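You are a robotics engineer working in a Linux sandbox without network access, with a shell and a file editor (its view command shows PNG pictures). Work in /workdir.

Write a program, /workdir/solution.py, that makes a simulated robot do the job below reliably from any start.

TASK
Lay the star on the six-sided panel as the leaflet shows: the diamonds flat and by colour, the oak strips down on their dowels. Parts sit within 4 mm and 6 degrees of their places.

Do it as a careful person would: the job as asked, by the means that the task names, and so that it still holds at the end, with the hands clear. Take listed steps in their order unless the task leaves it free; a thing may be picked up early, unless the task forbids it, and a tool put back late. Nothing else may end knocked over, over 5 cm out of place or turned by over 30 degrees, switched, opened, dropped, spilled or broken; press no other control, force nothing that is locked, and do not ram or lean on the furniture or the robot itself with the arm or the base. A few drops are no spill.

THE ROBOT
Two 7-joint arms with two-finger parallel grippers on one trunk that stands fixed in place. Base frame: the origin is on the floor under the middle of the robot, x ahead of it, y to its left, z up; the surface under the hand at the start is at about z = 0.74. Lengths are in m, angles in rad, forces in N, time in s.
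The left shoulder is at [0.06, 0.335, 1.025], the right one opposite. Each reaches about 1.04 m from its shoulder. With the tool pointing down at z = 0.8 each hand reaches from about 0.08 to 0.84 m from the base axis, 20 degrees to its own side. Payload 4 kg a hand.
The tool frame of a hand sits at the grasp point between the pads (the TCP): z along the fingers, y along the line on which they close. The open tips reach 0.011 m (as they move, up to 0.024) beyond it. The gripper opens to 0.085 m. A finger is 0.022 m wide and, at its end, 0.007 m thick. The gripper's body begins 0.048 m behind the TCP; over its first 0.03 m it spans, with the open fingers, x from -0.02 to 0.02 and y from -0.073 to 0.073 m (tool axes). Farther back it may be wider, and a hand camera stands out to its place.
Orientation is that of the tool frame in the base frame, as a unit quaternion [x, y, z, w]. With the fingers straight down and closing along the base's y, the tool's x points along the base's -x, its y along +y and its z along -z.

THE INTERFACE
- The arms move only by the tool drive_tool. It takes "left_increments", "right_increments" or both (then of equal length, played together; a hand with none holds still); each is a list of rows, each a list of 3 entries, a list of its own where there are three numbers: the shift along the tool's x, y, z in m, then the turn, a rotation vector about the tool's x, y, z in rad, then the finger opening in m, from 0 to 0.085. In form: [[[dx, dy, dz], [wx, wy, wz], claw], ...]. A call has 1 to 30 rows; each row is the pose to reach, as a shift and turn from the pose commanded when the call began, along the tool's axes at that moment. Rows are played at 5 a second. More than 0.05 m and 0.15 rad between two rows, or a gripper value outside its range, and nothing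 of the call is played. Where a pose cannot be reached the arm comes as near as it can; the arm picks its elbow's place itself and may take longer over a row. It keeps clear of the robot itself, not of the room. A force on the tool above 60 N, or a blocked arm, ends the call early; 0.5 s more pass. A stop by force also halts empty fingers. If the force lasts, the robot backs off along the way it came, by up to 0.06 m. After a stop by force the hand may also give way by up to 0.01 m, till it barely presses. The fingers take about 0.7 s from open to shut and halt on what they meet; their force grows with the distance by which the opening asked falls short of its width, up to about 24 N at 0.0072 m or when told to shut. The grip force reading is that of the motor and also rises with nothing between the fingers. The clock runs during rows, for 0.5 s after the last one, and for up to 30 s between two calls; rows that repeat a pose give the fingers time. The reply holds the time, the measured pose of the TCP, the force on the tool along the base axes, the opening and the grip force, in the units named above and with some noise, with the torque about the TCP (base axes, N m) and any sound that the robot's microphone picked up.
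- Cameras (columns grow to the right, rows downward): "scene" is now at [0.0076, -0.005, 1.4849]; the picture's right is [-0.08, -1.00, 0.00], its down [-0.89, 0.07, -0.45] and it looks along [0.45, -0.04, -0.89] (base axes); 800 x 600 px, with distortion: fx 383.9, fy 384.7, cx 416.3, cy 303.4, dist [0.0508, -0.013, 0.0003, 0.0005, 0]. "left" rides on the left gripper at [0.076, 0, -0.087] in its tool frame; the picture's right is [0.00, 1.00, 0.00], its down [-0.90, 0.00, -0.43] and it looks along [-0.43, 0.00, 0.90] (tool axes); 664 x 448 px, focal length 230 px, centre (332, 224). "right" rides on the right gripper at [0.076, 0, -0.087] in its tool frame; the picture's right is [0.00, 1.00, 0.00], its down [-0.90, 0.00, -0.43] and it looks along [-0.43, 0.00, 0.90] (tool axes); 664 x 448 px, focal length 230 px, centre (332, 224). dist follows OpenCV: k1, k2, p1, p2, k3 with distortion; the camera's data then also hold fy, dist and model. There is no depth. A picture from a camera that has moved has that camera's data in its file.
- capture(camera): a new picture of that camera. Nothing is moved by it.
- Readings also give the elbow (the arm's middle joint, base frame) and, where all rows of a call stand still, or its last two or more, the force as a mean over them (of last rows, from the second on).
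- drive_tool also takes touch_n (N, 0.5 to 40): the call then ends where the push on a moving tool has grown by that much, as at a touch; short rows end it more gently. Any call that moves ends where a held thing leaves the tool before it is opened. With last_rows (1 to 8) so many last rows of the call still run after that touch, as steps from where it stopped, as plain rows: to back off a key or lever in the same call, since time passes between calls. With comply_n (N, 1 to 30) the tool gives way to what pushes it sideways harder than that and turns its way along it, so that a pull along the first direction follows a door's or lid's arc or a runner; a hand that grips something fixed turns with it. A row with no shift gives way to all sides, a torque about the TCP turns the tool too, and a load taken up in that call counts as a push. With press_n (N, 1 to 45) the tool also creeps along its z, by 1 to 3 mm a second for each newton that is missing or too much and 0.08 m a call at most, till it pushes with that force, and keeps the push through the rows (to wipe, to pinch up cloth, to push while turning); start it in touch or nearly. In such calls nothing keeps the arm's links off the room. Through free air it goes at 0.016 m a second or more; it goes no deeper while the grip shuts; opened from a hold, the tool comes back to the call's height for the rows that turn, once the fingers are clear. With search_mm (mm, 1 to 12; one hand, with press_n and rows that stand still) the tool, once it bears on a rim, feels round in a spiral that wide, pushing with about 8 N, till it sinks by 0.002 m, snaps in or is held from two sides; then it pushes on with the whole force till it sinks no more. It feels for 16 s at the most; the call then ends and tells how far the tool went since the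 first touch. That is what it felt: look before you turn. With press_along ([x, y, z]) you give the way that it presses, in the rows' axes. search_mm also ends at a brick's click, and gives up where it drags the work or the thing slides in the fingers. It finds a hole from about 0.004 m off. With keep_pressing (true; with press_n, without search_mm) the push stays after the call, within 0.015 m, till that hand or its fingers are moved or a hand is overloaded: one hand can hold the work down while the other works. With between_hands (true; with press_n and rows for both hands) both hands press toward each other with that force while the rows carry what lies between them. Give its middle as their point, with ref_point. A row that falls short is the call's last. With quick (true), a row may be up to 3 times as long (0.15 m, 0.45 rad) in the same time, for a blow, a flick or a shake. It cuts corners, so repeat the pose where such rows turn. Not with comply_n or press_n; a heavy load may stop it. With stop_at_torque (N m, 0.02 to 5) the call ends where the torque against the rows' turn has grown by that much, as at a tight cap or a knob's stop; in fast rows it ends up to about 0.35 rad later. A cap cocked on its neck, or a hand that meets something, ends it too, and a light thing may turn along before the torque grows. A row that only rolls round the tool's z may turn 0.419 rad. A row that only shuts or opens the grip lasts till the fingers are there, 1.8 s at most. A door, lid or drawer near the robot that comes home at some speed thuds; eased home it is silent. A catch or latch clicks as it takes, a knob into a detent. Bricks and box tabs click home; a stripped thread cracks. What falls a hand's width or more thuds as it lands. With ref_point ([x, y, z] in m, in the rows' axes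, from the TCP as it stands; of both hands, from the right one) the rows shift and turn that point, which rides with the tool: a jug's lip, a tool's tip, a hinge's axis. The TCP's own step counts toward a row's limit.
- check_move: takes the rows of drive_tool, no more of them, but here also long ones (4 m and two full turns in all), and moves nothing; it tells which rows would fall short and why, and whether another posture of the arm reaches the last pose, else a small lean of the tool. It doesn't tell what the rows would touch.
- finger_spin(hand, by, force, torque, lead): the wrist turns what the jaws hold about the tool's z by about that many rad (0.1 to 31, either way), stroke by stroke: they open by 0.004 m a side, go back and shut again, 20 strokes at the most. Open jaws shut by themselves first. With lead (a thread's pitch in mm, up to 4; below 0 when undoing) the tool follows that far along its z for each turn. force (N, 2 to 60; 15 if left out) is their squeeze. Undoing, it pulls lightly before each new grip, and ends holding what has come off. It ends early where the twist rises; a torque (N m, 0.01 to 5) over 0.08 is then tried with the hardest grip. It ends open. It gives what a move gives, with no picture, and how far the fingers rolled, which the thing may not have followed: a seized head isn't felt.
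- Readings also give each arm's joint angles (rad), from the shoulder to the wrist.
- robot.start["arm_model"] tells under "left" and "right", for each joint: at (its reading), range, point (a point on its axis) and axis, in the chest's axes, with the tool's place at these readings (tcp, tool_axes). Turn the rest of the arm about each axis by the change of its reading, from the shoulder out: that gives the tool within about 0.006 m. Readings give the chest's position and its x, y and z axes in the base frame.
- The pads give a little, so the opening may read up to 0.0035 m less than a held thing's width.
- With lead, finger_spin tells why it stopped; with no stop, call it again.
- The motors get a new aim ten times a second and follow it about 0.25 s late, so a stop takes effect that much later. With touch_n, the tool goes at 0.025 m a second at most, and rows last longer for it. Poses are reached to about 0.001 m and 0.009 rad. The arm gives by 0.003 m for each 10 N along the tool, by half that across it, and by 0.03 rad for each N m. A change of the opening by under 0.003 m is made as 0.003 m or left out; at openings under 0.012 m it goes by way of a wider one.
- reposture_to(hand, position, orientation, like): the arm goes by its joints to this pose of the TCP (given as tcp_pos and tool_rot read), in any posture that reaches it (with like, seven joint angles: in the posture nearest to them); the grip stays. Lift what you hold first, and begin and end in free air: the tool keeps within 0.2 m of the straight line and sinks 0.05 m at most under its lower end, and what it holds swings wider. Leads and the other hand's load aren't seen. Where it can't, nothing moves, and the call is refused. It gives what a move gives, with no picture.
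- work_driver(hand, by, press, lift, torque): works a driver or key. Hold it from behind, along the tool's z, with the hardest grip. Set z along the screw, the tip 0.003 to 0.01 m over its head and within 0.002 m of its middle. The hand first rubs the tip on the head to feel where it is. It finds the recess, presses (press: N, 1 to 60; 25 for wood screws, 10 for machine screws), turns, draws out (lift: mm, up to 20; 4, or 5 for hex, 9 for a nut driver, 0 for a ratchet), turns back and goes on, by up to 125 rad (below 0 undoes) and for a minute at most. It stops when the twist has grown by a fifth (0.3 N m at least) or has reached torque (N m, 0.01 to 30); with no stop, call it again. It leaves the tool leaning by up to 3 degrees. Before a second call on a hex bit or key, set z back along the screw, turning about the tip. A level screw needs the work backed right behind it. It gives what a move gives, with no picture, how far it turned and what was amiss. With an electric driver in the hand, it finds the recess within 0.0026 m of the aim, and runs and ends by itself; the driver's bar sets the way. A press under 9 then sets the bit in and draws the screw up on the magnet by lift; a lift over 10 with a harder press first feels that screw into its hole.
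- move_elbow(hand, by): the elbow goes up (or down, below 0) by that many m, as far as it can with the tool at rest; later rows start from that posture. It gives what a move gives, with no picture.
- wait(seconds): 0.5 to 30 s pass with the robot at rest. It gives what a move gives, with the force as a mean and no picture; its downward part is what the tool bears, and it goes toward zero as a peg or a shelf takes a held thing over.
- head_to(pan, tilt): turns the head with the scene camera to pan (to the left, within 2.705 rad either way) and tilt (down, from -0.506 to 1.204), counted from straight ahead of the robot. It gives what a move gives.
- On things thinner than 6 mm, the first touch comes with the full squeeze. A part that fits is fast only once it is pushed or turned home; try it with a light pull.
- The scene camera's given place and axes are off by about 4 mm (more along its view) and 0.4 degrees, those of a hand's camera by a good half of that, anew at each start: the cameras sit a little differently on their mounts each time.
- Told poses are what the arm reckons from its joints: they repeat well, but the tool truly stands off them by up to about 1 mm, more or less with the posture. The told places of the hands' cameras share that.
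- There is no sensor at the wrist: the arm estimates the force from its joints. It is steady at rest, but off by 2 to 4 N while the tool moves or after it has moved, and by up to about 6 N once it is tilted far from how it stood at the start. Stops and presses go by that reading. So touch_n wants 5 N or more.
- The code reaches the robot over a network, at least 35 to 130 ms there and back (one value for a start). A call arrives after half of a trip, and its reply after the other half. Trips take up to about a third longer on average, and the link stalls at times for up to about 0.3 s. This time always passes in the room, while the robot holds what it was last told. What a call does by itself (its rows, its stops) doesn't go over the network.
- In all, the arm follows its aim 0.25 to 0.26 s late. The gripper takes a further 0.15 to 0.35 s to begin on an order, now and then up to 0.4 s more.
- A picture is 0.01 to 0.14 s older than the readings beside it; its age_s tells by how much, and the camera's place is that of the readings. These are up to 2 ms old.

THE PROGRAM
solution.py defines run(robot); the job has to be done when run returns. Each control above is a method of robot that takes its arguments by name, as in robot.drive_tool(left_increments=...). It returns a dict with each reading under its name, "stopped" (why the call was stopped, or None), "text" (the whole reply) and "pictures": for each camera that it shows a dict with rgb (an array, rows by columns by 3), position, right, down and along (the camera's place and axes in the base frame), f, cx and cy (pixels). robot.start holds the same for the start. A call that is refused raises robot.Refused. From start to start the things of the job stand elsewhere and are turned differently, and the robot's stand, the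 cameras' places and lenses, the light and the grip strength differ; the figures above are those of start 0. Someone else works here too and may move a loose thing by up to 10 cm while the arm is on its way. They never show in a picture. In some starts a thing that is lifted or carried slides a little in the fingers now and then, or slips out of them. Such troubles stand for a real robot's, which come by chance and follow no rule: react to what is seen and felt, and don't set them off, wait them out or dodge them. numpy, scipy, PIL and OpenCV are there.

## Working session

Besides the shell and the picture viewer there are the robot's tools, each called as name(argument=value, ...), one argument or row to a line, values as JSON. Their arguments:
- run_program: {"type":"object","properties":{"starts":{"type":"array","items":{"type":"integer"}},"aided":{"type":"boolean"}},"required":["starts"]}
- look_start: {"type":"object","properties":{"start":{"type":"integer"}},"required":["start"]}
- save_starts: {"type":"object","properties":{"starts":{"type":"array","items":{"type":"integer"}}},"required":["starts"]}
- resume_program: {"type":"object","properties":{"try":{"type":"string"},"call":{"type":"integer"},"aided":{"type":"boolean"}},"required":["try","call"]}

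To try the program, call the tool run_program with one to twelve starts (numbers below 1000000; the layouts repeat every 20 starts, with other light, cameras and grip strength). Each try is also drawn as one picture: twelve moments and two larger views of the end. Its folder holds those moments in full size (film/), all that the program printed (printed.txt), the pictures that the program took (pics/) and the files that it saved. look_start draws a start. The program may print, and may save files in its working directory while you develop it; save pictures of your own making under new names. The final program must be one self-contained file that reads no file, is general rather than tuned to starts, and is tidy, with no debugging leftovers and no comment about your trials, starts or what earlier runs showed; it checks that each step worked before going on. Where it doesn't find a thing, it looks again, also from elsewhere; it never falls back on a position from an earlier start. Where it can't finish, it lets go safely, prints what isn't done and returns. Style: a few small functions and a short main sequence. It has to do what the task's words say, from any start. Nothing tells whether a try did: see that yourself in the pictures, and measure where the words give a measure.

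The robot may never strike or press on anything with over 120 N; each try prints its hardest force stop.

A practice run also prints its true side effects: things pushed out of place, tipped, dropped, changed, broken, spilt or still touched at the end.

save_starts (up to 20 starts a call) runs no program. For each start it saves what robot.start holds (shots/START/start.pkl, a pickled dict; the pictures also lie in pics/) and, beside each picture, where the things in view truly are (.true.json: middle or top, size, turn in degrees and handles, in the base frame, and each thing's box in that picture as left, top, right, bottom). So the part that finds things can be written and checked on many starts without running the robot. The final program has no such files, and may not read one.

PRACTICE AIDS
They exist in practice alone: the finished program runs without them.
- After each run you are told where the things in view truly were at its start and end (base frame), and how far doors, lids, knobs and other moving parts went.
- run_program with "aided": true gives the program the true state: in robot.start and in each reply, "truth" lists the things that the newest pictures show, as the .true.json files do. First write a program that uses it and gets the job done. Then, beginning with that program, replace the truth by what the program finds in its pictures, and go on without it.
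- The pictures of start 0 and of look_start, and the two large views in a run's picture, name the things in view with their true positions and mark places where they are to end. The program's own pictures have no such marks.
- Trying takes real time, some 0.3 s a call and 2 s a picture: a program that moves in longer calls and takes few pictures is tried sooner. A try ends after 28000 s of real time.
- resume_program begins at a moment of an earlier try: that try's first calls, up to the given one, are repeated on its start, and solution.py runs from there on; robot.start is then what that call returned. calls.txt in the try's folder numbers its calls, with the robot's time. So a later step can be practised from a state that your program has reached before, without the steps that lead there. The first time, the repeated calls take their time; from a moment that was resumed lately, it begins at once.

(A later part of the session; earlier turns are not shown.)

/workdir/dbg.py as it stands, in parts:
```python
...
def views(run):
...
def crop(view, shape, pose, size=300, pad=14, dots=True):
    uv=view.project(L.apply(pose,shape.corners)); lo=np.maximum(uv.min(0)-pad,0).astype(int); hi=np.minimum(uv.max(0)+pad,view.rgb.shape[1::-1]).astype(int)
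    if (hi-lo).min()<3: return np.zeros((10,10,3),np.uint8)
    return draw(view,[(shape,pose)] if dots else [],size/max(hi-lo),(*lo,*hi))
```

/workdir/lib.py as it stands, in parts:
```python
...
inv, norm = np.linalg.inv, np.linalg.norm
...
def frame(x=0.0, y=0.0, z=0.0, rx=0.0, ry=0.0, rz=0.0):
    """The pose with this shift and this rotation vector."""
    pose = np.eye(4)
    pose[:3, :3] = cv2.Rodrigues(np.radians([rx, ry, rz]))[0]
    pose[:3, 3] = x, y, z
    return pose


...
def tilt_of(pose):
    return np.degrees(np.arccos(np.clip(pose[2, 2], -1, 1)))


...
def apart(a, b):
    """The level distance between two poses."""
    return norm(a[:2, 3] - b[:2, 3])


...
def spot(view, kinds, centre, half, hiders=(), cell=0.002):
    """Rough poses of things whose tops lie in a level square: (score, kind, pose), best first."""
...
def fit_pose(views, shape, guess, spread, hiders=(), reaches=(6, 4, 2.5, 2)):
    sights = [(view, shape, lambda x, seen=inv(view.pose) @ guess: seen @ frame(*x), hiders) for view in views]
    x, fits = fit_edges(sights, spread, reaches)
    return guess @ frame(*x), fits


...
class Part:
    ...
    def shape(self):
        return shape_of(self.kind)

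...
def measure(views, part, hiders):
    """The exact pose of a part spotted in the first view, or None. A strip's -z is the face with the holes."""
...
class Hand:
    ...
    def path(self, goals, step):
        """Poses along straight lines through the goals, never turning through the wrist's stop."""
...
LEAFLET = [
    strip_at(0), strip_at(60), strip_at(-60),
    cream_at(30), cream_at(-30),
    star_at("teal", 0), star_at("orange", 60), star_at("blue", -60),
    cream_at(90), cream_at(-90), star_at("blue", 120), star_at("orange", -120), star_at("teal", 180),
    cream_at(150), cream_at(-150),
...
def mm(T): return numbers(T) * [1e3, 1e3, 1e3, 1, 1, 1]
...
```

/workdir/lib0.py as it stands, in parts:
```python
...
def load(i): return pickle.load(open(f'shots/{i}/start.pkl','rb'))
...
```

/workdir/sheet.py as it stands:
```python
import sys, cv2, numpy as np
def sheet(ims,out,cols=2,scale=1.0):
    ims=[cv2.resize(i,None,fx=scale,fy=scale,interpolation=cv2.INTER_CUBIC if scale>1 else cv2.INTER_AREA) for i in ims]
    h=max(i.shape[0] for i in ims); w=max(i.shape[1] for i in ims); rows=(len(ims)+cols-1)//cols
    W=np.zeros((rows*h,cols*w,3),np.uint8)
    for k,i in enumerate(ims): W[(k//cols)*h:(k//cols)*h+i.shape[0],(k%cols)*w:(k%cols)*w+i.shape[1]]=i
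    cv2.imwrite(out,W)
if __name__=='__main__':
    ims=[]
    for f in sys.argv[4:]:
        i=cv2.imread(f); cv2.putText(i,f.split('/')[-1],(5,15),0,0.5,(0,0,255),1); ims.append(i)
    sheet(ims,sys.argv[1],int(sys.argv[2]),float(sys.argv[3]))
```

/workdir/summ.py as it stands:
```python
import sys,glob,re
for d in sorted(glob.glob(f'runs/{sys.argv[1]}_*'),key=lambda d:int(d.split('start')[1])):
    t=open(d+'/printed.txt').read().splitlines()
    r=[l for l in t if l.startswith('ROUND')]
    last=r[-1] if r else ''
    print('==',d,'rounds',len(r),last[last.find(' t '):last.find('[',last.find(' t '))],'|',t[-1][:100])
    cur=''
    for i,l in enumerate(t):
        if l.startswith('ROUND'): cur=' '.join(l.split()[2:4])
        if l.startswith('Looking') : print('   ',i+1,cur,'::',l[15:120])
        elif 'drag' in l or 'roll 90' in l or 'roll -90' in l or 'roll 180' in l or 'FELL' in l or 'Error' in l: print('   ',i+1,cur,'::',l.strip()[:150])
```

```bash
cd /workdir; mkdir -p old/src_020; cp src/*.py old/src_020/; python3 summ.py 020 | cut -c1-190; ls runs/020_start6; ls runs/020_start6/film
```

```text
== runs/020_start1 rounds 20  t 929.4 cpu 65  | The star is laid.
    55 0 oak :: SHORT left 125.3 [676.3   72.   832.5    0.13  -0.13  90.32] [ 0.48 -0.34 -9.2  -0.    0.16  0.16] [-1.2  0.7 -1.1] [ 0.26  1.1  -0.43  0.78  0.4   1.
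    100 2 oak :: SHORT right 213.8 [ 631.     -7.5   832.6    -0.47   -0.   -150.56] [ 0.71 -0.46 -8.1  -0.09  0.33 -0.58] [-2.   0.9 -1.2] [ 0.61  1.03  0.28  0.88 -0
    146 4 cream :: SHORT right 308.4 [649.3   36.5  831.1    0.13   0.25 -89.51] [ 0.99 -0.21 -9.7  -0.08 -0.24 -0.  ] [-1.   1.2  1. ] [ 0.54  1.16 -0.05  0.59  0.04  1
    171 5 teal :: SHORT right 352.6 [628.2   72.4  832.3   -0.12  -0.   -30.13] [-0.47  0.68 -8.5  -0.11  0.03  0.03] [-1.8  0.5 -0.1] [ 0.55  1.18 -0.26  0.56  0.25  1
    223 7 blue :: SHORT right 444.3 [608.    36.   832.6    0.13  -0.25 -89.68] [ 0.86 -0.25 -8.2   0.24  0.08  0.  ] [-1.5  1.2 -0.7] [0.59 1.03 0.   0.87 0.   1.24 0.
    251 8 cream :: SHORT right 487.2 [587.7  144.5  832.2   -0.35   0.12 -29.66] [-0.36  0.5  -8.5  -0.36 -0.02 -0.11] [-1.5  1.2  0.6] [ 0.69  1.25 -0.23  0.39  0.22  1
    460 15 oak :: measure oak [ 760.1   452.44  755.93  -13.52    8.12 -112.42] roll -90
    605 17 oak :: SHORT right 972.1 [496.9   72.7  832.5   -0.13  -0.25 -89.59] [-0.41  0.48 -8.1   0.08  0.24  0.08] [-0.5  0.9 -1.3] [ 0.8   0.87  0.12  1.22 -0.1   1
== runs/020_start3 rounds 22  t 986.6 cpu 93  | The star is laid.
    55 0 oak :: SHORT right 124.0 [627.2   73.   833.3    0.13  -0.   -90.08] [-0.12  0.03 -8.9   0.08 -0.08 -0.  ] [ 0.  -0.8  0.9] [ 0.55  1.17 -0.28  0.57  0.26  1
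    99 2 oak :: SHORT left 216.2 [582.    -7.   832.7   -0.23   0.23  30.13] [-0.21 -0.83 -8.3  -0.16 -0.28 -0.14] [-0.1 -0.5 -0.3] [ 0.25  1.07 -0.81  1.06  0.72  1.
    163 4 cream :: SHORT right 346.6 [600.    36.3  834.    -0.38  -0.13 -90.08] [ 0.03 -0.01 -8.2  -0.16  0.32 -0.08] [ 1.7 -1.2 -0.6] [ 0.54  1.02 -0.15  0.89  0.14  1
    188 5 teal :: SHORT right 389.6 [578.3   72.6  833.4   -0.12  -0.   -30.74] [-0.47  0.5  -8.7  -0.11  0.03  0.  ] [ 0.5 -0.6 -1.8] [ 0.52  1.06 -0.39  0.87  0.36  1
    240 7 blue :: SHORT right 480.2 [558.4   37.5  833.8   -0.    -0.13 -90.65] [ 0.19  0.25 -8.3   0.08  0.08  0.  ] [ 1.   0.2 -0.2] [ 0.58  0.93 -0.12  1.09  0.11  1
    290 8 cream :: SHORT right 556.8 [537.7  145.1  832.5   -0.23   0.35 -30.02] [-0.54  0.4  -9.5  -0.31 -0.27  0.11] [ 0.6 -0.6 -1.5] [ 0.64  1.13 -0.45  0.73  0.41  1
== runs/020_start5 rounds 21  t 931.2 cpu 70  | The star is laid.
    55 0 oak :: SHORT right 121.1 [577.3   72.1  831.6    0.13   0.13 -90.  ] [ 0.2  -0.43 -9.1  -0.   -0.16 -0.  ] [-1.1  0.1  0.2] [ 0.52  1.05 -0.39  0.88  0.35  1
    139 3 cream :: SHORT right 295.0 [548.9  109.   832.3   -0.13   0.25 -90.16] [ 0.46 -0.04 -8.4  -0.24 -0.08 -0.  ] [-1.3  0.3  0. ] [ 0.61  1.05 -0.32  0.86  0.29  1
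    187 5 teal :: SHORT right 381.6 [ 528.7    73.4   832.4     0.31    0.16 -149.73] [ 0.35 -0.31 -8.3  -0.05 -0.25  0.  ] [-1.8 -0.6  0.1] [ 0.72  0.92  0.02  1.1  -0
    474 15 oak :: measure oak [669.56 291.67 747.48  -1.56  -1.67  97.44] roll -90
    574 17 oak :: measure oak [669.6  291.85 747.56  -0.98  -1.21  97.44] roll -90
== runs/020_start6 rounds 19  t 914.0 cpu 54  | The star is laid.
    240 8 cream :: the hand did not arrive
== runs/020_start7 rounds 20  t 902.0 cpu 72  | The star is laid.
    75 1 oak :: SHORT left 170.9 [630.7    0.8  832.6    0.47  -0.16 149.73] [ 0.13  0.43 -8.1  -0.02  0.36 -0.  ] [0.3 0.  1.1] [ 0.55  1.03  0.09  0.85 -0.08  1.26 
    187 5 teal :: SHORT right 376.2 [627.5  -77.   832.4   -0.23  -0.   -29.66] [ 0.14  0.05 -8.   -0.22  0.06  0.  ] [-1.5 -0.1 -0.9] [ 0.13  1.04 -0.72  1.06  0.64  1
    213 6 orange :: SHORT left 420.9 [606.9  -42.8  832.     0.12  -0.    30.13] [-0.4  -0.9  -8.7   0.11  0.03  0.  ] [ 1.1  0.7 -0.5] [ 0.46  1.08 -0.42  0.83  0.38  1.
    295 9 cream :: SHORT left 552.6 [ 585.5  -150.    831.4     0.     -0.23   29.66] [-0.25 -1.2  -9.5   0.17  0.15 -0.14] [1.4 0.5 0.2] [ 0.68  1.26 -0.37  0.4   0.36 
    325 10 blue :: SHORT left 595.4 [565.5  -42.5  832.6    0.13   0.13  90.  ] [ 0.3  -0.82 -8.1   0.16 -0.    0.32] [-0.3  0.3  0. ] [ 0.56  0.96 -0.16  1.04  0.14  1.
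    381 11 orange :: SHORT left 670.9 [ 566.1  -114.8   832.8    -0.12   -0.12   29.8 ] [-0.09 -0.38 -8.   -0.14  0.08  0.  ] [ 1.5 -0.2  1. ] [ 0.58  1.11 -0.45  0.76  0.
== runs/020_start12 rounds 26  t 1144.9 cpu 116  | The star is laid.
    55 0 oak :: SHORT right 128.8 [626.    22.4  832.4   -0.    -0.   -89.68] [-0.12 -0.03 -8.3  -0.   -0.   -0.16] [-0.3 -0.7  1.4] [ 0.45  1.07 -0.31  0.81  0.28  1
    122 3 cream :: SHORT right 273.5 [599.1   59.4  831.6   -0.     0.13 -89.51] [-0.29 -0.02 -8.9  -0.08 -0.08  0.08] [ 1.1 -0.5  0.2] [ 0.5   1.08 -0.38  0.81  0.34  1
    166 5 teal :: the hand did not arrive
    610 16 oak :: the fingers met something
    674 17 oak :: measure oak [ 723.37 -147.91  746.95    1.8    -2.86  -97.79] roll 90
    703 17 oak :: measure oak [ 723.47 -148.03  746.69    1.4    -2.67  -97.76] roll 90
== runs/020_start14 rounds 31  t 1247.0 cpu 140  | The star is laid.
    55 0 oak :: SHORT right 124.1 [677.1   22.6  832.6   -0.13  -0.38 -90.16] [-0.22 -0.36 -8.6   0.16  0.32  0.  ] [1.4 0.2 1. ] [ 0.5   1.24 -0.1   0.4   0.1   1.5 
    92 2 oak :: the fingers met something
    102 2 oak :: the part is not where it was
    144 2 oak :: SHORT left 297.9 [ 632.4   -56.9   831.9     0.16   -0.   -150.34] [-0.6  -0.12 -8.6   0.03 -0.11  0.  ] [ 0.6 -0.8  0.8] [ 0.64  1.14  0.18  0.63 -0.
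    162 3 cream :: the hand did not arrive
    185 3 cream :: SHORT right 374.6 [649.3   58.7  832.1   -0.25   0.25 -89.68] [ 0.07  0.71 -9.   -0.32 -0.   -0.  ] [ 1.  -0.3  0.4] [ 0.58  1.21  0.01  0.45 -0.01  1
    203 4 cream :: the fingers missed the part
    363 8 cream :: the hand did not arrive
    561 14 cream :: the part is not where it was
    622 15 oak :: the part could not be made out
    684 16 oak :: measure oak [ 764.04 -333.42  738.48   16.65   -1.75  -95.89] roll -90
    687 16 oak :: the fingers met something
== runs/020_start17 rounds 23  t 1160.0 cpu 160  | The star is laid.
    186 6 orange :: the part slipped out
    314 9 cream :: SHORT left 620.4 [ 538.1  -151.2   832.4     0.12    0.12   29.8 ] [-0.43 -0.   -8.8   0.14 -0.08 -0.11] [ 0.4 -2.2 -0.8] [ 0.68  1.13 -0.38  0.71  0.
    609 17 oak :: measure oak [722.48  67.92 748.31  -1.32  -1.91  92.72] roll -90
    638 17 oak :: measure oak [722.49  68.1  748.13  -1.1   -1.62  92.73] roll -90
bench.pkl
calls.txt
film
film.png
pics
printed.txt
solution.py
views.pkl
00_0s.png
01_35s.png
02_72s.png
03_112s.png
04_162s.png
05_223s.png
06_350s.png
07_485s.png
08_630s.png
09_737s.png
10_868s.png
11_978s.png
```

View /workdir/runs/020_start5/film.png

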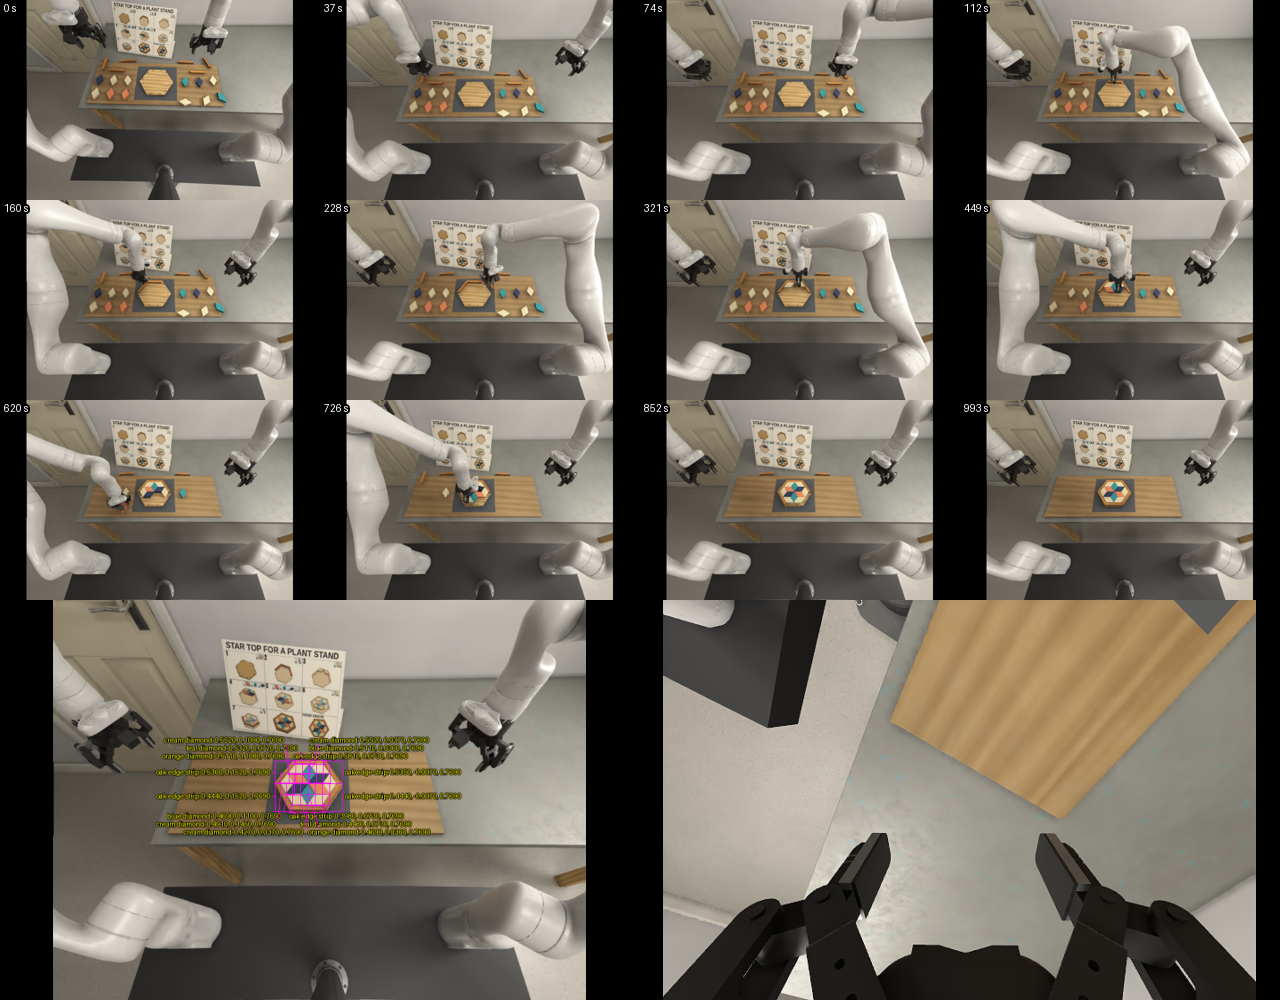

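```bash
cd /workdir; python3 - <<'E'
import cv2, glob, numpy as np
fs=sorted(glob.glob('runs/020_start5/pics/*.png'),key=lambda f:int(f.split('/')[-1].split('_')[0]))
print(fs[:4],fs[-2:])
a=cv2.imread(fs[-1]); s=cv2.imread('runs/020_start5/film/11_993s.png'); print(s.shape)
s0=cv2.imread([f for f in fs if 'scene' in f][1])
def z(im,x0,y0,x1,y1,h=600): 
    c=im[y0:y1,x0:x1]; return cv2.resize(c,None,fx=h/c.shape[0],fy=h/c.shape[0],interpolation=cv2.INTER_CUBIC)
cv2.imwrite('pics/cmp.png',np.hstack([z(s,240,40,470,350),z(s,250,50,450,220),z(a,150,30,520,400)]))
E
for s in 6 12 14 17; do echo == $s; grep -n -B7 "^Looking" runs/020_start$s/printed.txt | grep -v "view \|placed\|shows" | cut -c1-260; done
```

```text
['runs/020_start5/pics/000_scene.png', 'runs/020_start5/pics/000_left.png', 'runs/020_start5/pics/000_right.png', 'runs/020_start5/pics/005_scene.png'] ['runs/020_start5/pics/615_left.png', 'runs/020_start5/pics/617_left.png']
(400, 640, 3)
== 6
233-  grasp 0.4767248114380097 35.0 0.047 [ 0.    0.   24.01  0.   -0.   30.  ]
235-  measure cream [343.28 291.44 756.54   0.5   -0.27   5.37] roll 0
237-  grasp 0.4748722049041908 35.0 0.0465 [-0.    0.   24.01  0.   -0.   30.  ]
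238-  gripped 0.0409 [-0.21 -0.08 -0.35 -0.11 -0.03 -0.16]
239-   SHORT left 481.8 [391.7  191.4  826.4    0.46  -0.12  33.46] [  25.53 -192.62   -1.96    0.41    0.26    3.82] [-1.   0.6 -0.8] [-0.19  0.64 -0.84  2.08  0.72  0.75  1.44] 0.0185 stopped in row 7 (left hand): the held thing left the tool; the commanded 
240:Looking again: the hand did not arrive
== 12
160-  measure teal [ 445.62 -406.01  755.68   -1.03   -0.27   86.87] roll 0
162-  grasp 0.43385041571245 -63.0 0.0675 [   0.     -0.     24.01   -0.     -0.   -150.  ]
163-  gripped 0.0408 [-0.48  0.29 -0.11  0.1  -0.06 -0.04]
165-   SHORT right 342.2 [ 565.8    44.7   827.3     0.16    0.16 -150.09] [-0.58 -0.33  0.45 -0.09 -0.19 -0.19] [ 0.3 -0.5  0.2] [ 0.55  0.96 -0.2   1.05  0.18  1.14 -0.22] 0.0133 stopped in row 5 (right hand): the held thing left the tool; the commanded pose
166:Looking again: the hand did not arrive
--
603-   spot oak 0.51 [ 700.89 -144.11  754.7   -90.  ]
604-  grasp 0.6981857984928678 -90.0 0.0595 [ 0.  0. 25. -0. -0.  0.]
606-   holes [2.49 0.74 1.14 1.25]
607-  measure oak [ 707.97 -148.31  743.93    5.87  -15.13  -93.29] roll 0
609-  grasp 0.7205474850946592 -94.0 0.0588 [ 0.  0. 25. -0. -0.  0.]
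610:Looking again: the fingers met something
== 14
85-   spot oak 0.49 [ 751.56 -333.86  755.1   -90.  ]
86-  grasp 0.40296593863198255 -90.0 0.1161 [ 0.  0. 25. -0. -0.  0.]
88-   holes [0.56 1.21 0.81 1.69]
89-  measure oak [ 761.37 -333.41  733.21   23.17    4.    -90.8 ] roll 0
91-  grasp 0.4033170390145577 -90.0 0.1051 [ 0.  0. 25.  0. -0.  0.]
92:Looking again: the fingers met something
--
95-  panel [586.79  22.65 761.44  -0.03  -0.02  -0.14] 607 0.77
98-ROUND place 2 oak laid 2 loose 16 missing [] t 193.8 cpu 23 [ 0.55  0.74 -0.09  1.27  0.07  1.13  0.9 ]
99-  grasp 3.345102083162546 170.0 0.1188 [  0.   0.  25.   0.  -0. 180.]
101-   spot oak 0.3 [650.79 130.65 767.44 -30.  ]
102:Looking again: the part is not where it was
--
155-  grasp 0.19982164670287617 50.0 0.0494 [  0.    -0.    24.01  -0.    -0.   -30.  ]
157-  measure cream [461.29 424.7  756.59  -0.23   0.    82.07] roll 0
159-  grasp 0.1894808694305607 52.0 0.0503 [  0.     0.    24.01  -0.    -0.   -30.  ]
160-  gripped 0.0409 [-0.23  0.03  0.2  -0.05  0.1  -0.24]
161-   SHORT left 319.8 [554.1  215.6  828.8    0.25  -0.    73.9 ] [ 131.6  -111.16    1.16    0.13    0.33  -16.07] [ 0.2  1.1 -0.6] [ 0.03  0.73 -0.33  1.58  0.29  0.88  1.39] 0.0116 stopped in row 11 (left hand): the held thing left the tool; the commanded
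162:Looking again: the hand did not arrive
--
196-   spot cream 0.58 [ 485.56 -173.86  755.1    -5.  ]
197-  grasp 0.42428293683800916 -155.0 0.0421 [   0.      0.     24.01   -0.     -0.   -150.  ]
199-  measure cream [ 485.74 -173.02  756.95    0.05   -0.23   -2.83] roll 0
201-  grasp 0.4134372213100596 -153.0 0.0402 [   0.      0.     24.01   -0.     -0.   -150.  ]
202-  gripped 0.0 [-0.39 -0.22 -0.44 -0.03  0.11  0.1 ]
203:Looking again: the fingers missed the part
--
356-  grasp 0.40071417007574156 70.0 0.015 [ -0.     0.    24.01   0.    -0.   150.  ]
358-  measure cream [524.26 258.12 757.06   0.17  -0.62 -81.95] roll 0
360-  grasp 0.41046580634966545 68.0 0.017 [  0.     0.    24.01   0.    -0.   150.  ]
361-  gripped 0.0409 [-0.22 -0.06  0.07  0.16 -0.03  0.32]
362-   SHORT left 678.6 [535.1  238.7  828.1    0.37   0.12  78.97] [107.24 -86.8    0.33   0.16   0.33 -71.18] [ 0.3 -0.2  0.6] [ 0.    0.69 -0.29  1.67  0.26  0.83  1.36] 0.0223 stopped in row 5 (left hand): the held thing left the tool; the commanded pose i
363:Looking again: the hand did not arrive
--
558-ROUND place 14 cream laid 14 loose 5 missing [] t 960.6 cpu 93 [ 0.39  0.94 -0.13  0.88  0.11  1.33  1.09]
559-  grasp 0.2874386328522068 -33.0 0.0494 [  0.     0.    24.01  -0.    -0.   -30.  ]
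561:Looking again: the part is not where it was
--
616-   spot oak 0.32 [ 744.54 -120.2   755.1   -55.  ]
617-  grasp 2.0453759946942087 -55.0 0.0517 [-0. -0. 25.  0. -0. -0.]
619-   holes [1.79 7.61 5.06 9.06]
620-  measure oak [ 730.37 -119.88  776.09   30.32   -3.98  -50.49] roll 0
622:Looking again: the part could not be made out
--
680-   spot oak 0.5 [ 751.69 -332.77  755.1   -90.  ]
681-  grasp 0.6999246650782902 -90.0 0.1515 [ 0.  0. 25. -0. -0.  0.]
683-   holes [1.91 1.19]
684-  measure oak [ 764.04 -333.42  738.48   16.65   -1.75  -95.89] roll -90
686-  grasp 0.7275059391061722 -96.0 0.1533 [ 0. -0. 25.  0. -0. -0.]
687:Looking again: the fingers met something
== 17
179-  grasp 0.3017648837675068 30.0 0.015 [ 0.    0.   24.01  0.   -0.   30.  ]
181-  measure orange [435.05 211.81 757.02   0.69   0.11   0.83] roll 0
183-  grasp 0.2976365928163978 31.0 0.0172 [-0.    0.   24.01  0.   -0.   30.  ]
184-  gripped 0.0408 [-0.23 -0.5  -0.37 -0.39  0.13 -0.03]
185-   SHORT left 392.0 [531.8  -40.8  826.8    0.25  -0.13  90.16] [ 0.42 -0.13 -0.67  0.11  0.38 -0.18] [-0.6  0.3  0.4] [ 0.67  0.89  0.01  1.19 -0.    1.07  0.91] 0.006 stopped in row 14 (left hand): the held thing left the tool; the commanded pose is now 
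186:Looking again: the part slipped out
```

View /workdir/pics/cmp.png

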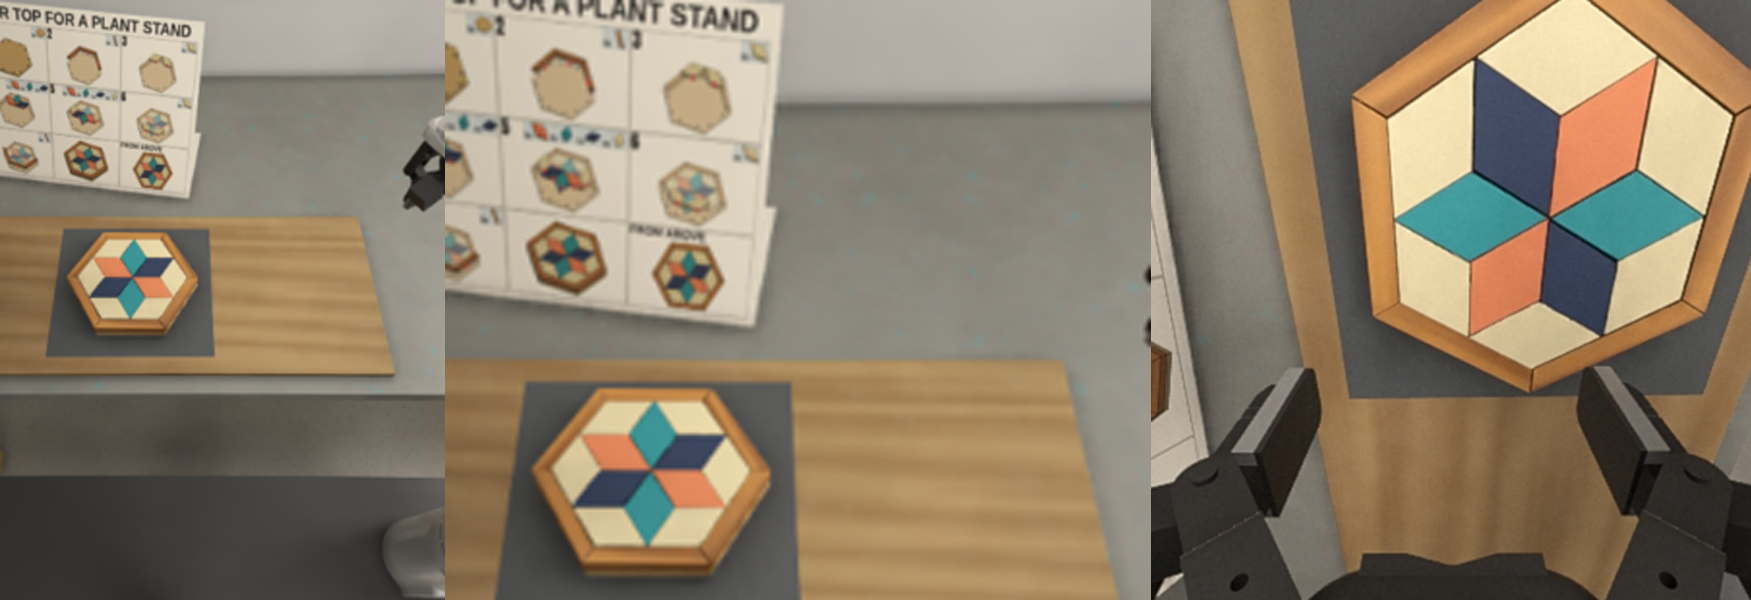

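```bash
cd /workdir; sed -n '82,92p;612,622p;676,712p' runs/020_start14/printed.txt | grep -v placed | cut -c1-200; echo; sed -n '600,610p' runs/020_start12/printed.txt | cut -c1-200; echo; sed -n '452,464p' runs/020_start1/printed.txt | cut -c1-200; grep -h "measure oak" runs/020_*/printed.txt | awk '{print}' | python3 -c "
import sys,re
for l in sys.stdin:
    v=[float(x) for x in re.findall(r'-?\d+\.?\d*',l.split('[')[1].split(']')[0])]
    if abs(v[3])+abs(v[4])>5: print(l.strip())
"
```

```text
ROUND place 2 oak laid 2 loose 16 missing [] t 173.1 cpu 17 [ 0.55  0.77 -0.15  1.22  0.12  1.16 -0.18]
  grasp 0.40296593863198255 -90.0 0.1112 [ 0.  0. 25. -0. -0.  0.]
  view 24 right 179.7
   spot oak 0.49 [ 751.56 -333.86  755.1   -90.  ]
  grasp 0.40296593863198255 -90.0 0.1161 [ 0.  0. 25. -0. -0.  0.]
  view 25 right 182.5
   holes [0.56 1.21 0.81 1.69]
  measure oak [ 761.37 -333.41  733.21   23.17    4.    -90.8 ] roll 0
   shows oak [(116, 0.53), (87, 0.48)] 124 0.98
  grasp 0.4033170390145577 -90.0 0.1051 [ 0.  0. 25.  0. -0.  0.]
Looking again: the fingers met something
ROUND place 15 oak laid 15 loose 3 missing [] t 1025.5 cpu 102 [ 0.4   0.94 -0.11  0.87  0.1   1.33  1.08]
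  grasp 2.0703759946942086 -50.0 0.0463 [ 0.  0. 25.  0. -0.  0.]
  view 136 right 1032.6
   spot oak 0.32 [ 744.54 -120.2   755.1   -55.  ]
  grasp 2.0453759946942087 -55.0 0.0517 [-0. -0. 25.  0. -0. -0.]
  view 137 right 1035.3
   holes [1.79 7.61 5.06 9.06]
  measure oak [ 730.37 -119.88  776.09   30.32   -3.98  -50.49] roll 0
   shows oak [(62, 0.4), (93, 0.23)] 116 0.26
Looking again: the part could not be made out
ROUND place 16 oak laid 16 loose 2 missing [] t 1108.5 cpu 112 [ 0.33  1.15 -0.84  0.61  0.74  1.56  1.85]
  grasp 0.6999246650782902 -90.0 0.1449 [ 0.  0. 25. -0. -0.  0.]
  view 146 right 1115.6
   spot oak 0.5 [ 751.69 -332.77  755.1   -90.  ]
  grasp 0.6999246650782902 -90.0 0.1515 [ 0.  0. 25. -0. -0.  0.]
  view 147 right 1118.4
   holes [1.91 1.19]
  measure oak [ 764.04 -333.42  738.48   16.65   -1.75  -95.89] roll -90
   shows oak [(101, 0.39), (62, 0.6)] 124 0.98
  grasp 0.7275059391061722 -96.0 0.1533 [ 0. -0. 25.  0. -0. -0.]
Looking again: the fingers met something
  view 148 right 1128.2
  view 149 right 1130.1
  panel [589.09  23.11 761.74   0.02  -0.06   0.05] 758 0.71
ROUND place 16 oak laid 16 loose 2 missing [] t 1130.1 cpu 119 [ 0.51  0.76 -0.17  1.26  0.13  1.14  0.76]
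  grasp 0.79974478545926 -50.0 0.0419 [ 0. -0. 25.  0. -0.  0.]
  view 150 right 1138.9
   spot oak 0.31 [ 757.09 -122.89  755.1   -55.  ]
  grasp 0.9679006857029784 -55.0 0.05 [-0.1  -0.32 25.    0.92 -0.3   0.  ]
  view 151 right 1141.6

ROUND place 16 oak laid 16 loose 2 missing [] t 1010.7 cpu 89 [ 0.35  0.97 -0.56  0.93  0.48  1.35  1.8 ]
  grasp 0.3518142015071323 -100.0 0.0648 [ -0.  -0.  25.   0.  -0. 180.]
  view 129 right 1018.3
   spot oak 0.51 [ 700.89 -144.11  754.7   -90.  ]
  grasp 0.6981857984928678 -90.0 0.0595 [ 0.  0. 25. -0. -0.  0.]
  view 130 right 1021.2
   holes [2.49 0.74 1.14 1.25]
  measure oak [ 707.97 -148.31  743.93    5.87  -15.13  -93.29] roll 0
   shows oak [(99, 0.37), (101, 0.37)] 124 1.0
  grasp 0.7205474850946592 -94.0 0.0588 [ 0.  0. 25. -0. -0.  0.]
Looking again: the fingers met something

  placed 14 cream [ 0.71 -0.54 -0.7   0.08  0.01  0.31] [1.05 0.74]   shows cream [(60, 0.97), (72, 0.91)] 120 1.0
ROUND place 15 oak laid 15 loose 4 missing [] t 759.8 cpu 44 [ 0.28  0.89 -0.2   0.99  0.16  1.28  1.11]
  grasp 0.27431031567074843 75.0 0.1318 [ 0.  0. 25. -0. -0.  0.]
  view 102 left 763.8
   spot oak 0.47 [759.63 449.48 754.9   70.  ]
  grasp 0.2993103156707484 70.0 0.1278 [ 0.  0. 25.  0. -0.  0.]
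  view 103 left 766.5
   holes [1.07 1.69]
  measure oak [ 760.1   452.44  755.93  -13.52    8.12 -112.42] roll -90
   shows oak [(101, 0.68), (101, 0.63)] 124 1.0
  grasp 2.9503328005505143 67.0 0.1284 [  1.81  -2.89  22.28   9.32 -14.83 179.15]
  gripped 0.0164 [-0.08  0.04 -1.21  0.11  0.19  0.1 ]
  aside 0 [514.96 270.25 780.56   4.53  -4.53  89.92] 0.04575229809417337
measure oak [ 760.1   452.44  755.93  -13.52    8.12 -112.42] roll -90
measure oak [514.58 274.11 757.19   3.26  -3.81 -89.7 ] roll 0
measure oak [ 759.74 -185.66  755.23  -12.45    1.52 -178.18] roll 0
measure oak [ 707.97 -148.31  743.93    5.87  -15.13  -93.29] roll 0
measure oak [ 761.37 -333.41  733.21   23.17    4.    -90.8 ] roll 0
measure oak [765.48 260.24 754.55   2.     6.99  -0.99] roll 0
measure oak [ 730.37 -119.88  776.09   30.32   -3.98  -50.49] roll 0
measure oak [ 764.04 -333.42  738.48   16.65   -1.75  -95.89] roll -90
measure oak [ 755.4  -119.64  755.85   13.83    4.65  130.42] roll 0
measure oak [ 758.38 -333.1   754.31  -20.34   17.79  -96.11] roll 0
measure oak [ 718.55 -273.8   755.86    3.2     7.94   40.67] roll 0
measure oak [ 662.21 -285.69  753.76  -10.15    0.89 -161.51] roll 0
measure oak [628.02 452.56 756.34  -0.52  -5.35 178.17] roll 0
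measure oak [717.51 276.17 756.01   3.93  -3.46 -90.07] roll 0
```

```bash
cd /workdir; cat > t8.py <<'E'
from dbg import *
import numpy as np
F=lambda v:L.frame(v[0]/1e3,v[1]/1e3,v[2]/1e3,*v[3:])
ims=[]
V=views('020_start14')
for (a,b),p in [((24,25),[761.37,-333.41,733.21,23.17,4,-90.8]),((136,137),[730.37,-119.88,776.09,30.32,-3.98,-50.49])]:
    for i in (a,b):
        ims.append(crop(V[i],L.STRIP,F(p),420,25,False)); ims.append(crop(V[i],L.STRIP,F(p),420,25))
V=views('020_start12')
for (a,b),p in [((129,130),[707.97,-148.31,743.93,5.87,-15.13,-93.29])]:
    for i in (a,b):
        ims.append(crop(V[i],L.STRIP,F(p),420,25,False)); ims.append(crop(V[i],L.STRIP,F(p),420,25))
import inspect as I; print(I.getsource(sheet))
sheet(ims,4,'pics/t8.png')
E
python3 t8.py
```

```text
def sheet(ims,out,cols=2,scale=1.0):
    ims=[cv2.resize(i,None,fx=scale,fy=scale,interpolation=cv2.INTER_CUBIC if scale>1 else cv2.INTER_AREA) for i in ims]
    h=max(i.shape[0] for i in ims); w=max(i.shape[1] for i in ims); rows=(len(ims)+cols-1)//cols
    W=np.zeros((rows*h,cols*w,3),np.uint8)
    for k,i in enumerate(ims): W[(k//cols)*h:(k//cols)*h+i.shape[0],(k%cols)*w:(k%cols)*w+i.shape[1]]=i
    cv2.imwrite(out,W)
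Traceback (most recent call last):
  File "/workdir/t8.py", line 14, in <module>
    sheet(ims,4,'pics/t8.png')
    ~~~~~^^^^^^^^^^^^^^^^^^^^^
  File "/workdir/sheet.py", line 4, in sheet
    h=max(i.shape[0] for i in ims); w=max(i.shape[1] for i in ims); rows=(len(ims)+cols-1)//cols
                                                                          ~~~~~~~~^~~~~
TypeError: unsupported operand type(s) for +: 'int' and 'str'
```

```bash
cd /workdir; sed -i "s/^import inspect.*//; s#sheet(ims,4,'pics/t8.png')#sheet(ims,'pics/t8.png',4)#" t8.py; python3 t8.py
```

```text
(no output)
```

View /workdir/pics/t8.png

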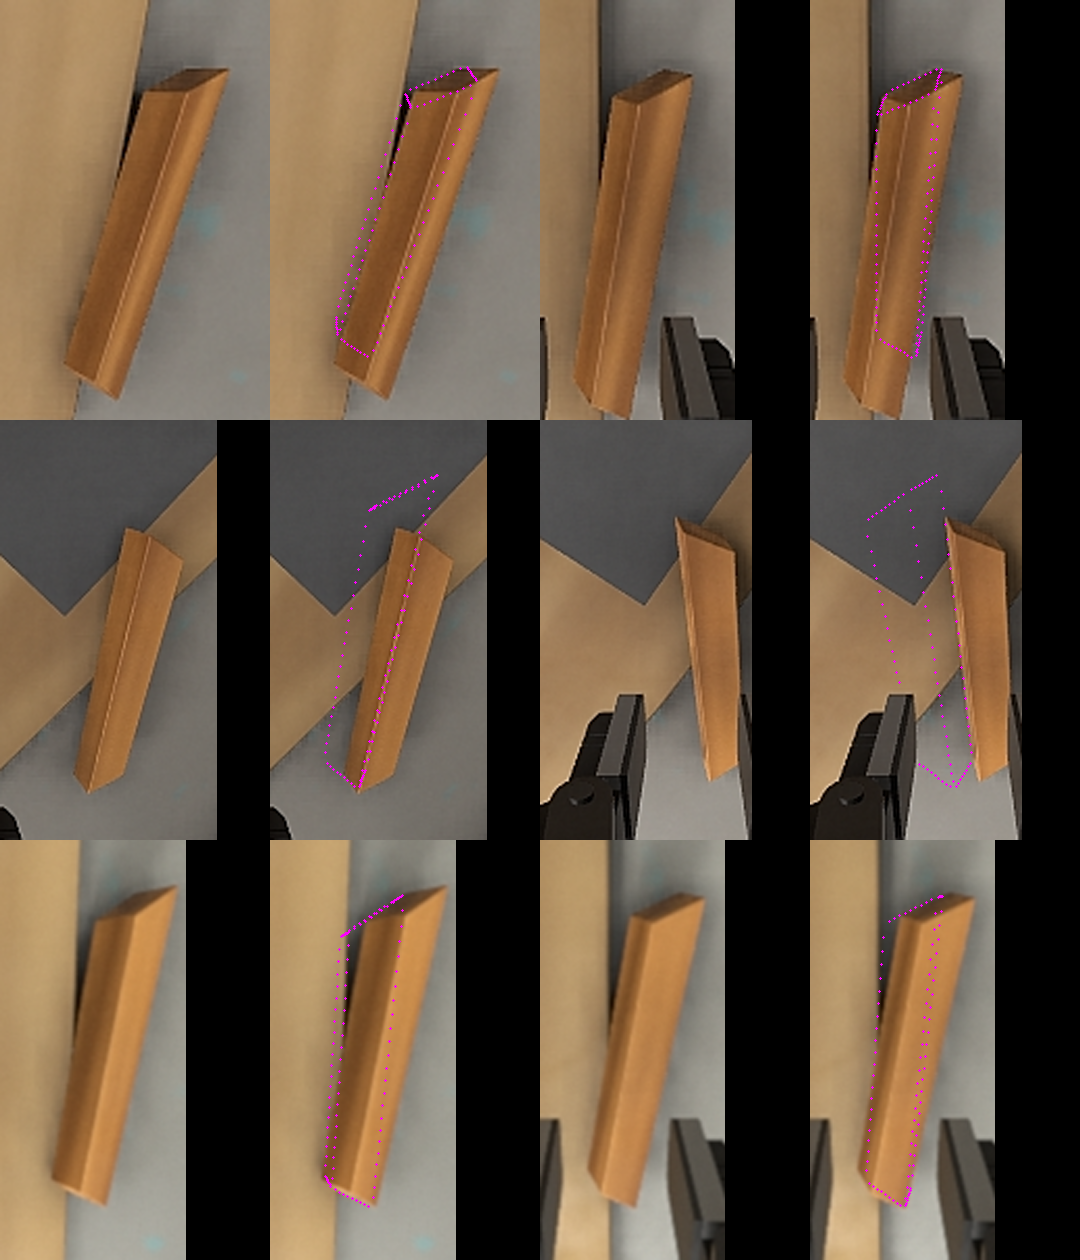

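```bash
cd /workdir; cat > mk_meas.py <<'E'
"""collect measure cases: (run, view a, view b, kind, spotted pose, measured pose, hiders state)"""
from dbg import *
import re, sys, glob, pickle, os
F=lambda v:L.frame(v[0]/1e3,v[1]/1e3,v[2]/1e3,*v[3:])
cases=pickle.load(open('meas.pkl','rb')) if os.path.exists('meas.pkl') else []
for d in sorted(glob.glob(f'runs/{sys.argv[1]}_*')):
    run=d[5:]; V=views(run); B=pickle.load(open(d+'/bench.pkl','rb')); seen=[]; k=-1
    for l in open(d+'/printed.txt'):
        if l.startswith('ROUND'): k+=1
        if l.startswith('  view'): seen.append(int(l.split()[1]))
        if l.startswith('  measure'):
            kind=l.split()[1]; v=[float(x) for x in re.findall(r'-?\d+\.?\d*',l.split('[')[1].split(']')[0])]
            st=B[k]; a,b=seen[-2:]; onp=L.apart(F(v),st['panel'])<0.13
            sp=[s for dz in ((0.014,0.023,0.032) if onp else (0.002,)) for s in L.spot(V[a],[kind],[v[0]/1e3,v[1]/1e3,st['home'][2,3]+dz],0.09) if L.apart(s[2],F(v))<0.04]
            if not sp: print('nospot',run,l); continue
            cases.append(dict(run=run,a=a,b=b,kind=kind,guess=max(sp,key=lambda s:s[0])[2],old=v,panel=st['panel'],laid=st['laid'],home=st['home']))
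pickle.dump(cases,open('meas.pkl','wb')); print(len(cases))
E
python3 mk_meas.py 020
cat > t9.py <<'E'
from dbg import *
import sys, time, io, contextlib
cases=pickle.load(open('meas.pkl','rb')); cur=None
np.set_printoptions(precision=1,suppress=True,linewidth=200)
means=[]
for n,c in enumerate(cases):
    if len(sys.argv)>1 and not eval(sys.argv[1]): continue
    if c['run']!=cur: cur=c['run']; V=views(cur)
    vs=[V[c['a']],V[c['b']]]; hid=[(L.PANEL,c['panel'],-0.0005)]+[(L.LEAFLET[i].shape,c['panel']@L.LEAFLET[i].pose,-0.0005) for i in c['laid']]
    t=time.time()
    with contextlib.redirect_stdout(io.StringIO()): p=L.measure(vs,L.Part(c['kind'],c['guess']),hid)
    t=time.time()-t
    if p is None: print(n,cur,c['kind'],'NONE',c['old'],round(t,1)); continue
    P=L.Part(c['kind'],p); f=L.fit_pose(vs,P.shape,p,np.full(6,1e-4),hid,(2,))[1]; means.append(f.mean())
    if f.mean()<0.75 or L.tilt_of(P.upright)>4 or t>3 or P.roll or L.norm(L.mm(p)[:3]-c['old'][:3])>1.5: print(n,cur,c['kind'],L.mm(P.upright),'roll',P.roll,'old',np.array(c['old']),round(f.mean(),2),len(f),round(t,1))
print(np.percentile(means,[0,5,10,25,50,100]).round(2).tolist())
E
time python3 t9.py
```

```text
180
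15 020_start1 oak [ 761.6  456.2  755.5  -14.     7.9 -112.5] roll -90 old [ 760.1  452.4  755.9  -13.5    8.1 -112.4] 0.67 202 0.7
16 020_start1 oak [514.6 274.1 757.2   3.3  -3.8 -89.7] roll 0 old [514.6 274.1 757.2   3.3  -3.8 -89.7] 0.79 203 0.7
18 020_start1 oak [ 759.7 -185.7  755.2  -12.5    1.6 -178.2] roll 0 old [ 759.7 -185.7  755.2  -12.4    1.5 -178.2] 0.94 188 0.7
26 020_start12 teal [551.8  32.7 776.2  23.9  -9.2  18.4] roll 0 old [551.8  32.8 776.2  24.   -9.2  18.4] 0.83 205 0.4
30 020_start12 cream [387.7 461.7 754.4 -19.5  -1.6 -11.5] roll 0 old [387.7 461.7 754.4 -19.5  -1.6 -11.5] 0.86 228 0.5
33 020_start12 blue [550.6 463.4 753.8 -13.9   6.9  49. ] roll 0 old [550.6 463.4 753.9 -13.9   7.   49. ] 0.82 205 0.5
34 020_start12 blue [484.3 221.2 756.4  -2.2   0.8  59.3] roll 0 old [484.4 221.2 756.3  -2.2   0.7  59.4] 0.73 205 0.5
38 020_start12 cream [ 575.5 -417.6  754.9    9.3   -6.8   64.5] roll 0 old [ 575.5 -417.6  754.8    9.4   -6.9   64.5] 0.84 205 0.6
41 020_start12 oak NONE [707.97, -148.31, 743.93, 5.87, -15.13, -93.29] 0.7
43 020_start12 oak [ 723.4 -147.9  747.     1.8   -2.8  -97.8] roll 90 old [ 723.4 -147.9  747.     1.8   -2.9  -97.8] 0.87 200 0.7
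44 020_start12 oak [ 723.5 -148.   746.7    1.4   -2.7  -97.8] roll 90 old [ 723.5 -148.   746.7    1.4   -2.7  -97.8] 0.86 200 0.7
48 020_start14 oak [ 761.3 -333.7  733.7   21.6    4.2  -90.8] roll 0 old [ 761.4 -333.4  733.2   23.2    4.   -90.8] 0.5 203 0.5
49 020_start14 oak [765.5 260.2 754.5   1.9   7.   -1. ] roll 0 old [765.5 260.2 754.5   2.    7.   -1. ] 0.89 203 0.5
54 020_start14 cream [ 596.5 -411.   755.9   16.1    7.3  -52.5] roll 0 old [ 596.5 -411.1  755.9   16.1    7.3  -52.5] 0.91 205 0.4
56 020_start14 teal [ 476.9 -415.6  755.    10.4   -8.2   72.3] roll 0 old [ 476.9 -415.6  755.    10.4   -8.2   72.3] 0.92 205 0.4
68 020_start14 oak NONE [730.37, -119.88, 776.09, 30.32, -3.98, -50.49] 0.6
69 020_start14 oak NONE [738.55, 431.72, 756.71, -0.53, -2.92, 169.34] 0.6
70 020_start14 oak [ 758.3 -333.2  753.3  -20.7   17.3  -97. ] roll 0 old [ 764.  -333.4  738.5   16.6   -1.8  -95.9] 0.9 232 0.6
71 020_start14 oak NONE [755.4, -119.64, 755.85, 13.83, 4.65, 130.42] 0.6
73 020_start14 oak [ 759.4 -334.4  744.4   22.5  -36.4  -91.1] roll 0 old [ 758.4 -333.1  754.3  -20.3   17.8  -96.1] 0.53 202 0.7
82 020_start17 orange [532.7 -18.6 777.2  28.6  -2.   50.6] roll 0 old [532.7 -18.6 777.1  28.6  -2.   50.6] 0.91 205 0.4
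91 020_start17 cream [ 539.1 -516.   755.3   12.     7.   -57.9] roll 0 old [ 539.1 -516.   755.3   12.     7.   -57.9] 0.8 182 0.6
95 020_start17 oak [722.5  67.9 748.3  -1.3  -1.9  92.7] roll -90 old [722.5  67.9 748.3  -1.3  -1.9  92.7] 0.92 163 0.7
96 020_start17 oak [722.5  68.1 748.   -1.3  -1.6  92.7] roll -90 old [722.5  68.1 748.1  -1.1  -1.6  92.7] 0.87 163 0.7
101 020_start3 cream [360.7 496.3 754.2 -10.7 -17.6  59.1] roll 0 old [360.9 496.2 754.1 -10.9 -18.6  59.1] 0.96 120 0.4
107 020_start3 cream [366.4 -86.  757.2  13.6 -22.3 -62.7] roll 0 old [366.4 -86.  757.2  13.6 -22.3 -62.7] 0.9 174 0.5
110 020_start3 blue [554.  511.1 754.  -19.4   5.5  22.1] roll 0 old [554.  511.1 754.  -19.4   5.5  22.1] 0.82 205 0.5
117 020_start3 oak [ 718.6 -273.8  755.9    3.2    8.    40.7] roll 0 old [ 718.5 -273.8  755.9    3.2    7.9   40.7] 0.81 202 0.7
122 020_start5 oak [ 662.2 -285.7  753.8  -10.1    0.8 -161.5] roll 0 old [ 662.2 -285.7  753.8  -10.2    0.9 -161.5] 0.88 203 0.5
136 020_start5 oak [669.6 291.7 747.5  -1.6  -1.7  97.4] roll -90 old [669.6 291.7 747.5  -1.6  -1.7  97.4] 0.9 158 0.6
139 020_start5 oak [669.6 291.8 747.6  -1.   -1.2  97.4] roll -90 old [669.6 291.9 747.6  -1.   -1.2  97.4] 0.89 163 0.7
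143 020_start6 oak [ 617.4 -433.2  756.2    2.3   -1.7  -89.8] roll 0 old [ 617.4 -433.2  756.4    2.3   -1.4  -89.8] 0.73 203 0.4
165 020_start7 teal [ 536.6 -511.5  755.1   11.8   -8.2   64. ] roll 0 old [ 536.6 -511.5  755.1   11.9   -8.2   64. ] 0.89 205 0.4
172 020_start7 orange [411.2  55.4 754.8  15.5 -15.7 -74.1] roll 0 old [411.1  55.4 754.8  15.5 -15.7 -74.1] 0.84 151 0.4
177 020_start7 oak [717.5 276.2 756.1   3.9  -3.4 -90.1] roll 0 old [717.5 276.2 756.    3.9  -3.5 -90.1] 0.7 203 0.6
[0.5, 0.77, 0.79, 0.83, 0.87, 0.96]
real	1m45.937s
user	1m45.461s
sys	0m0.640s
```

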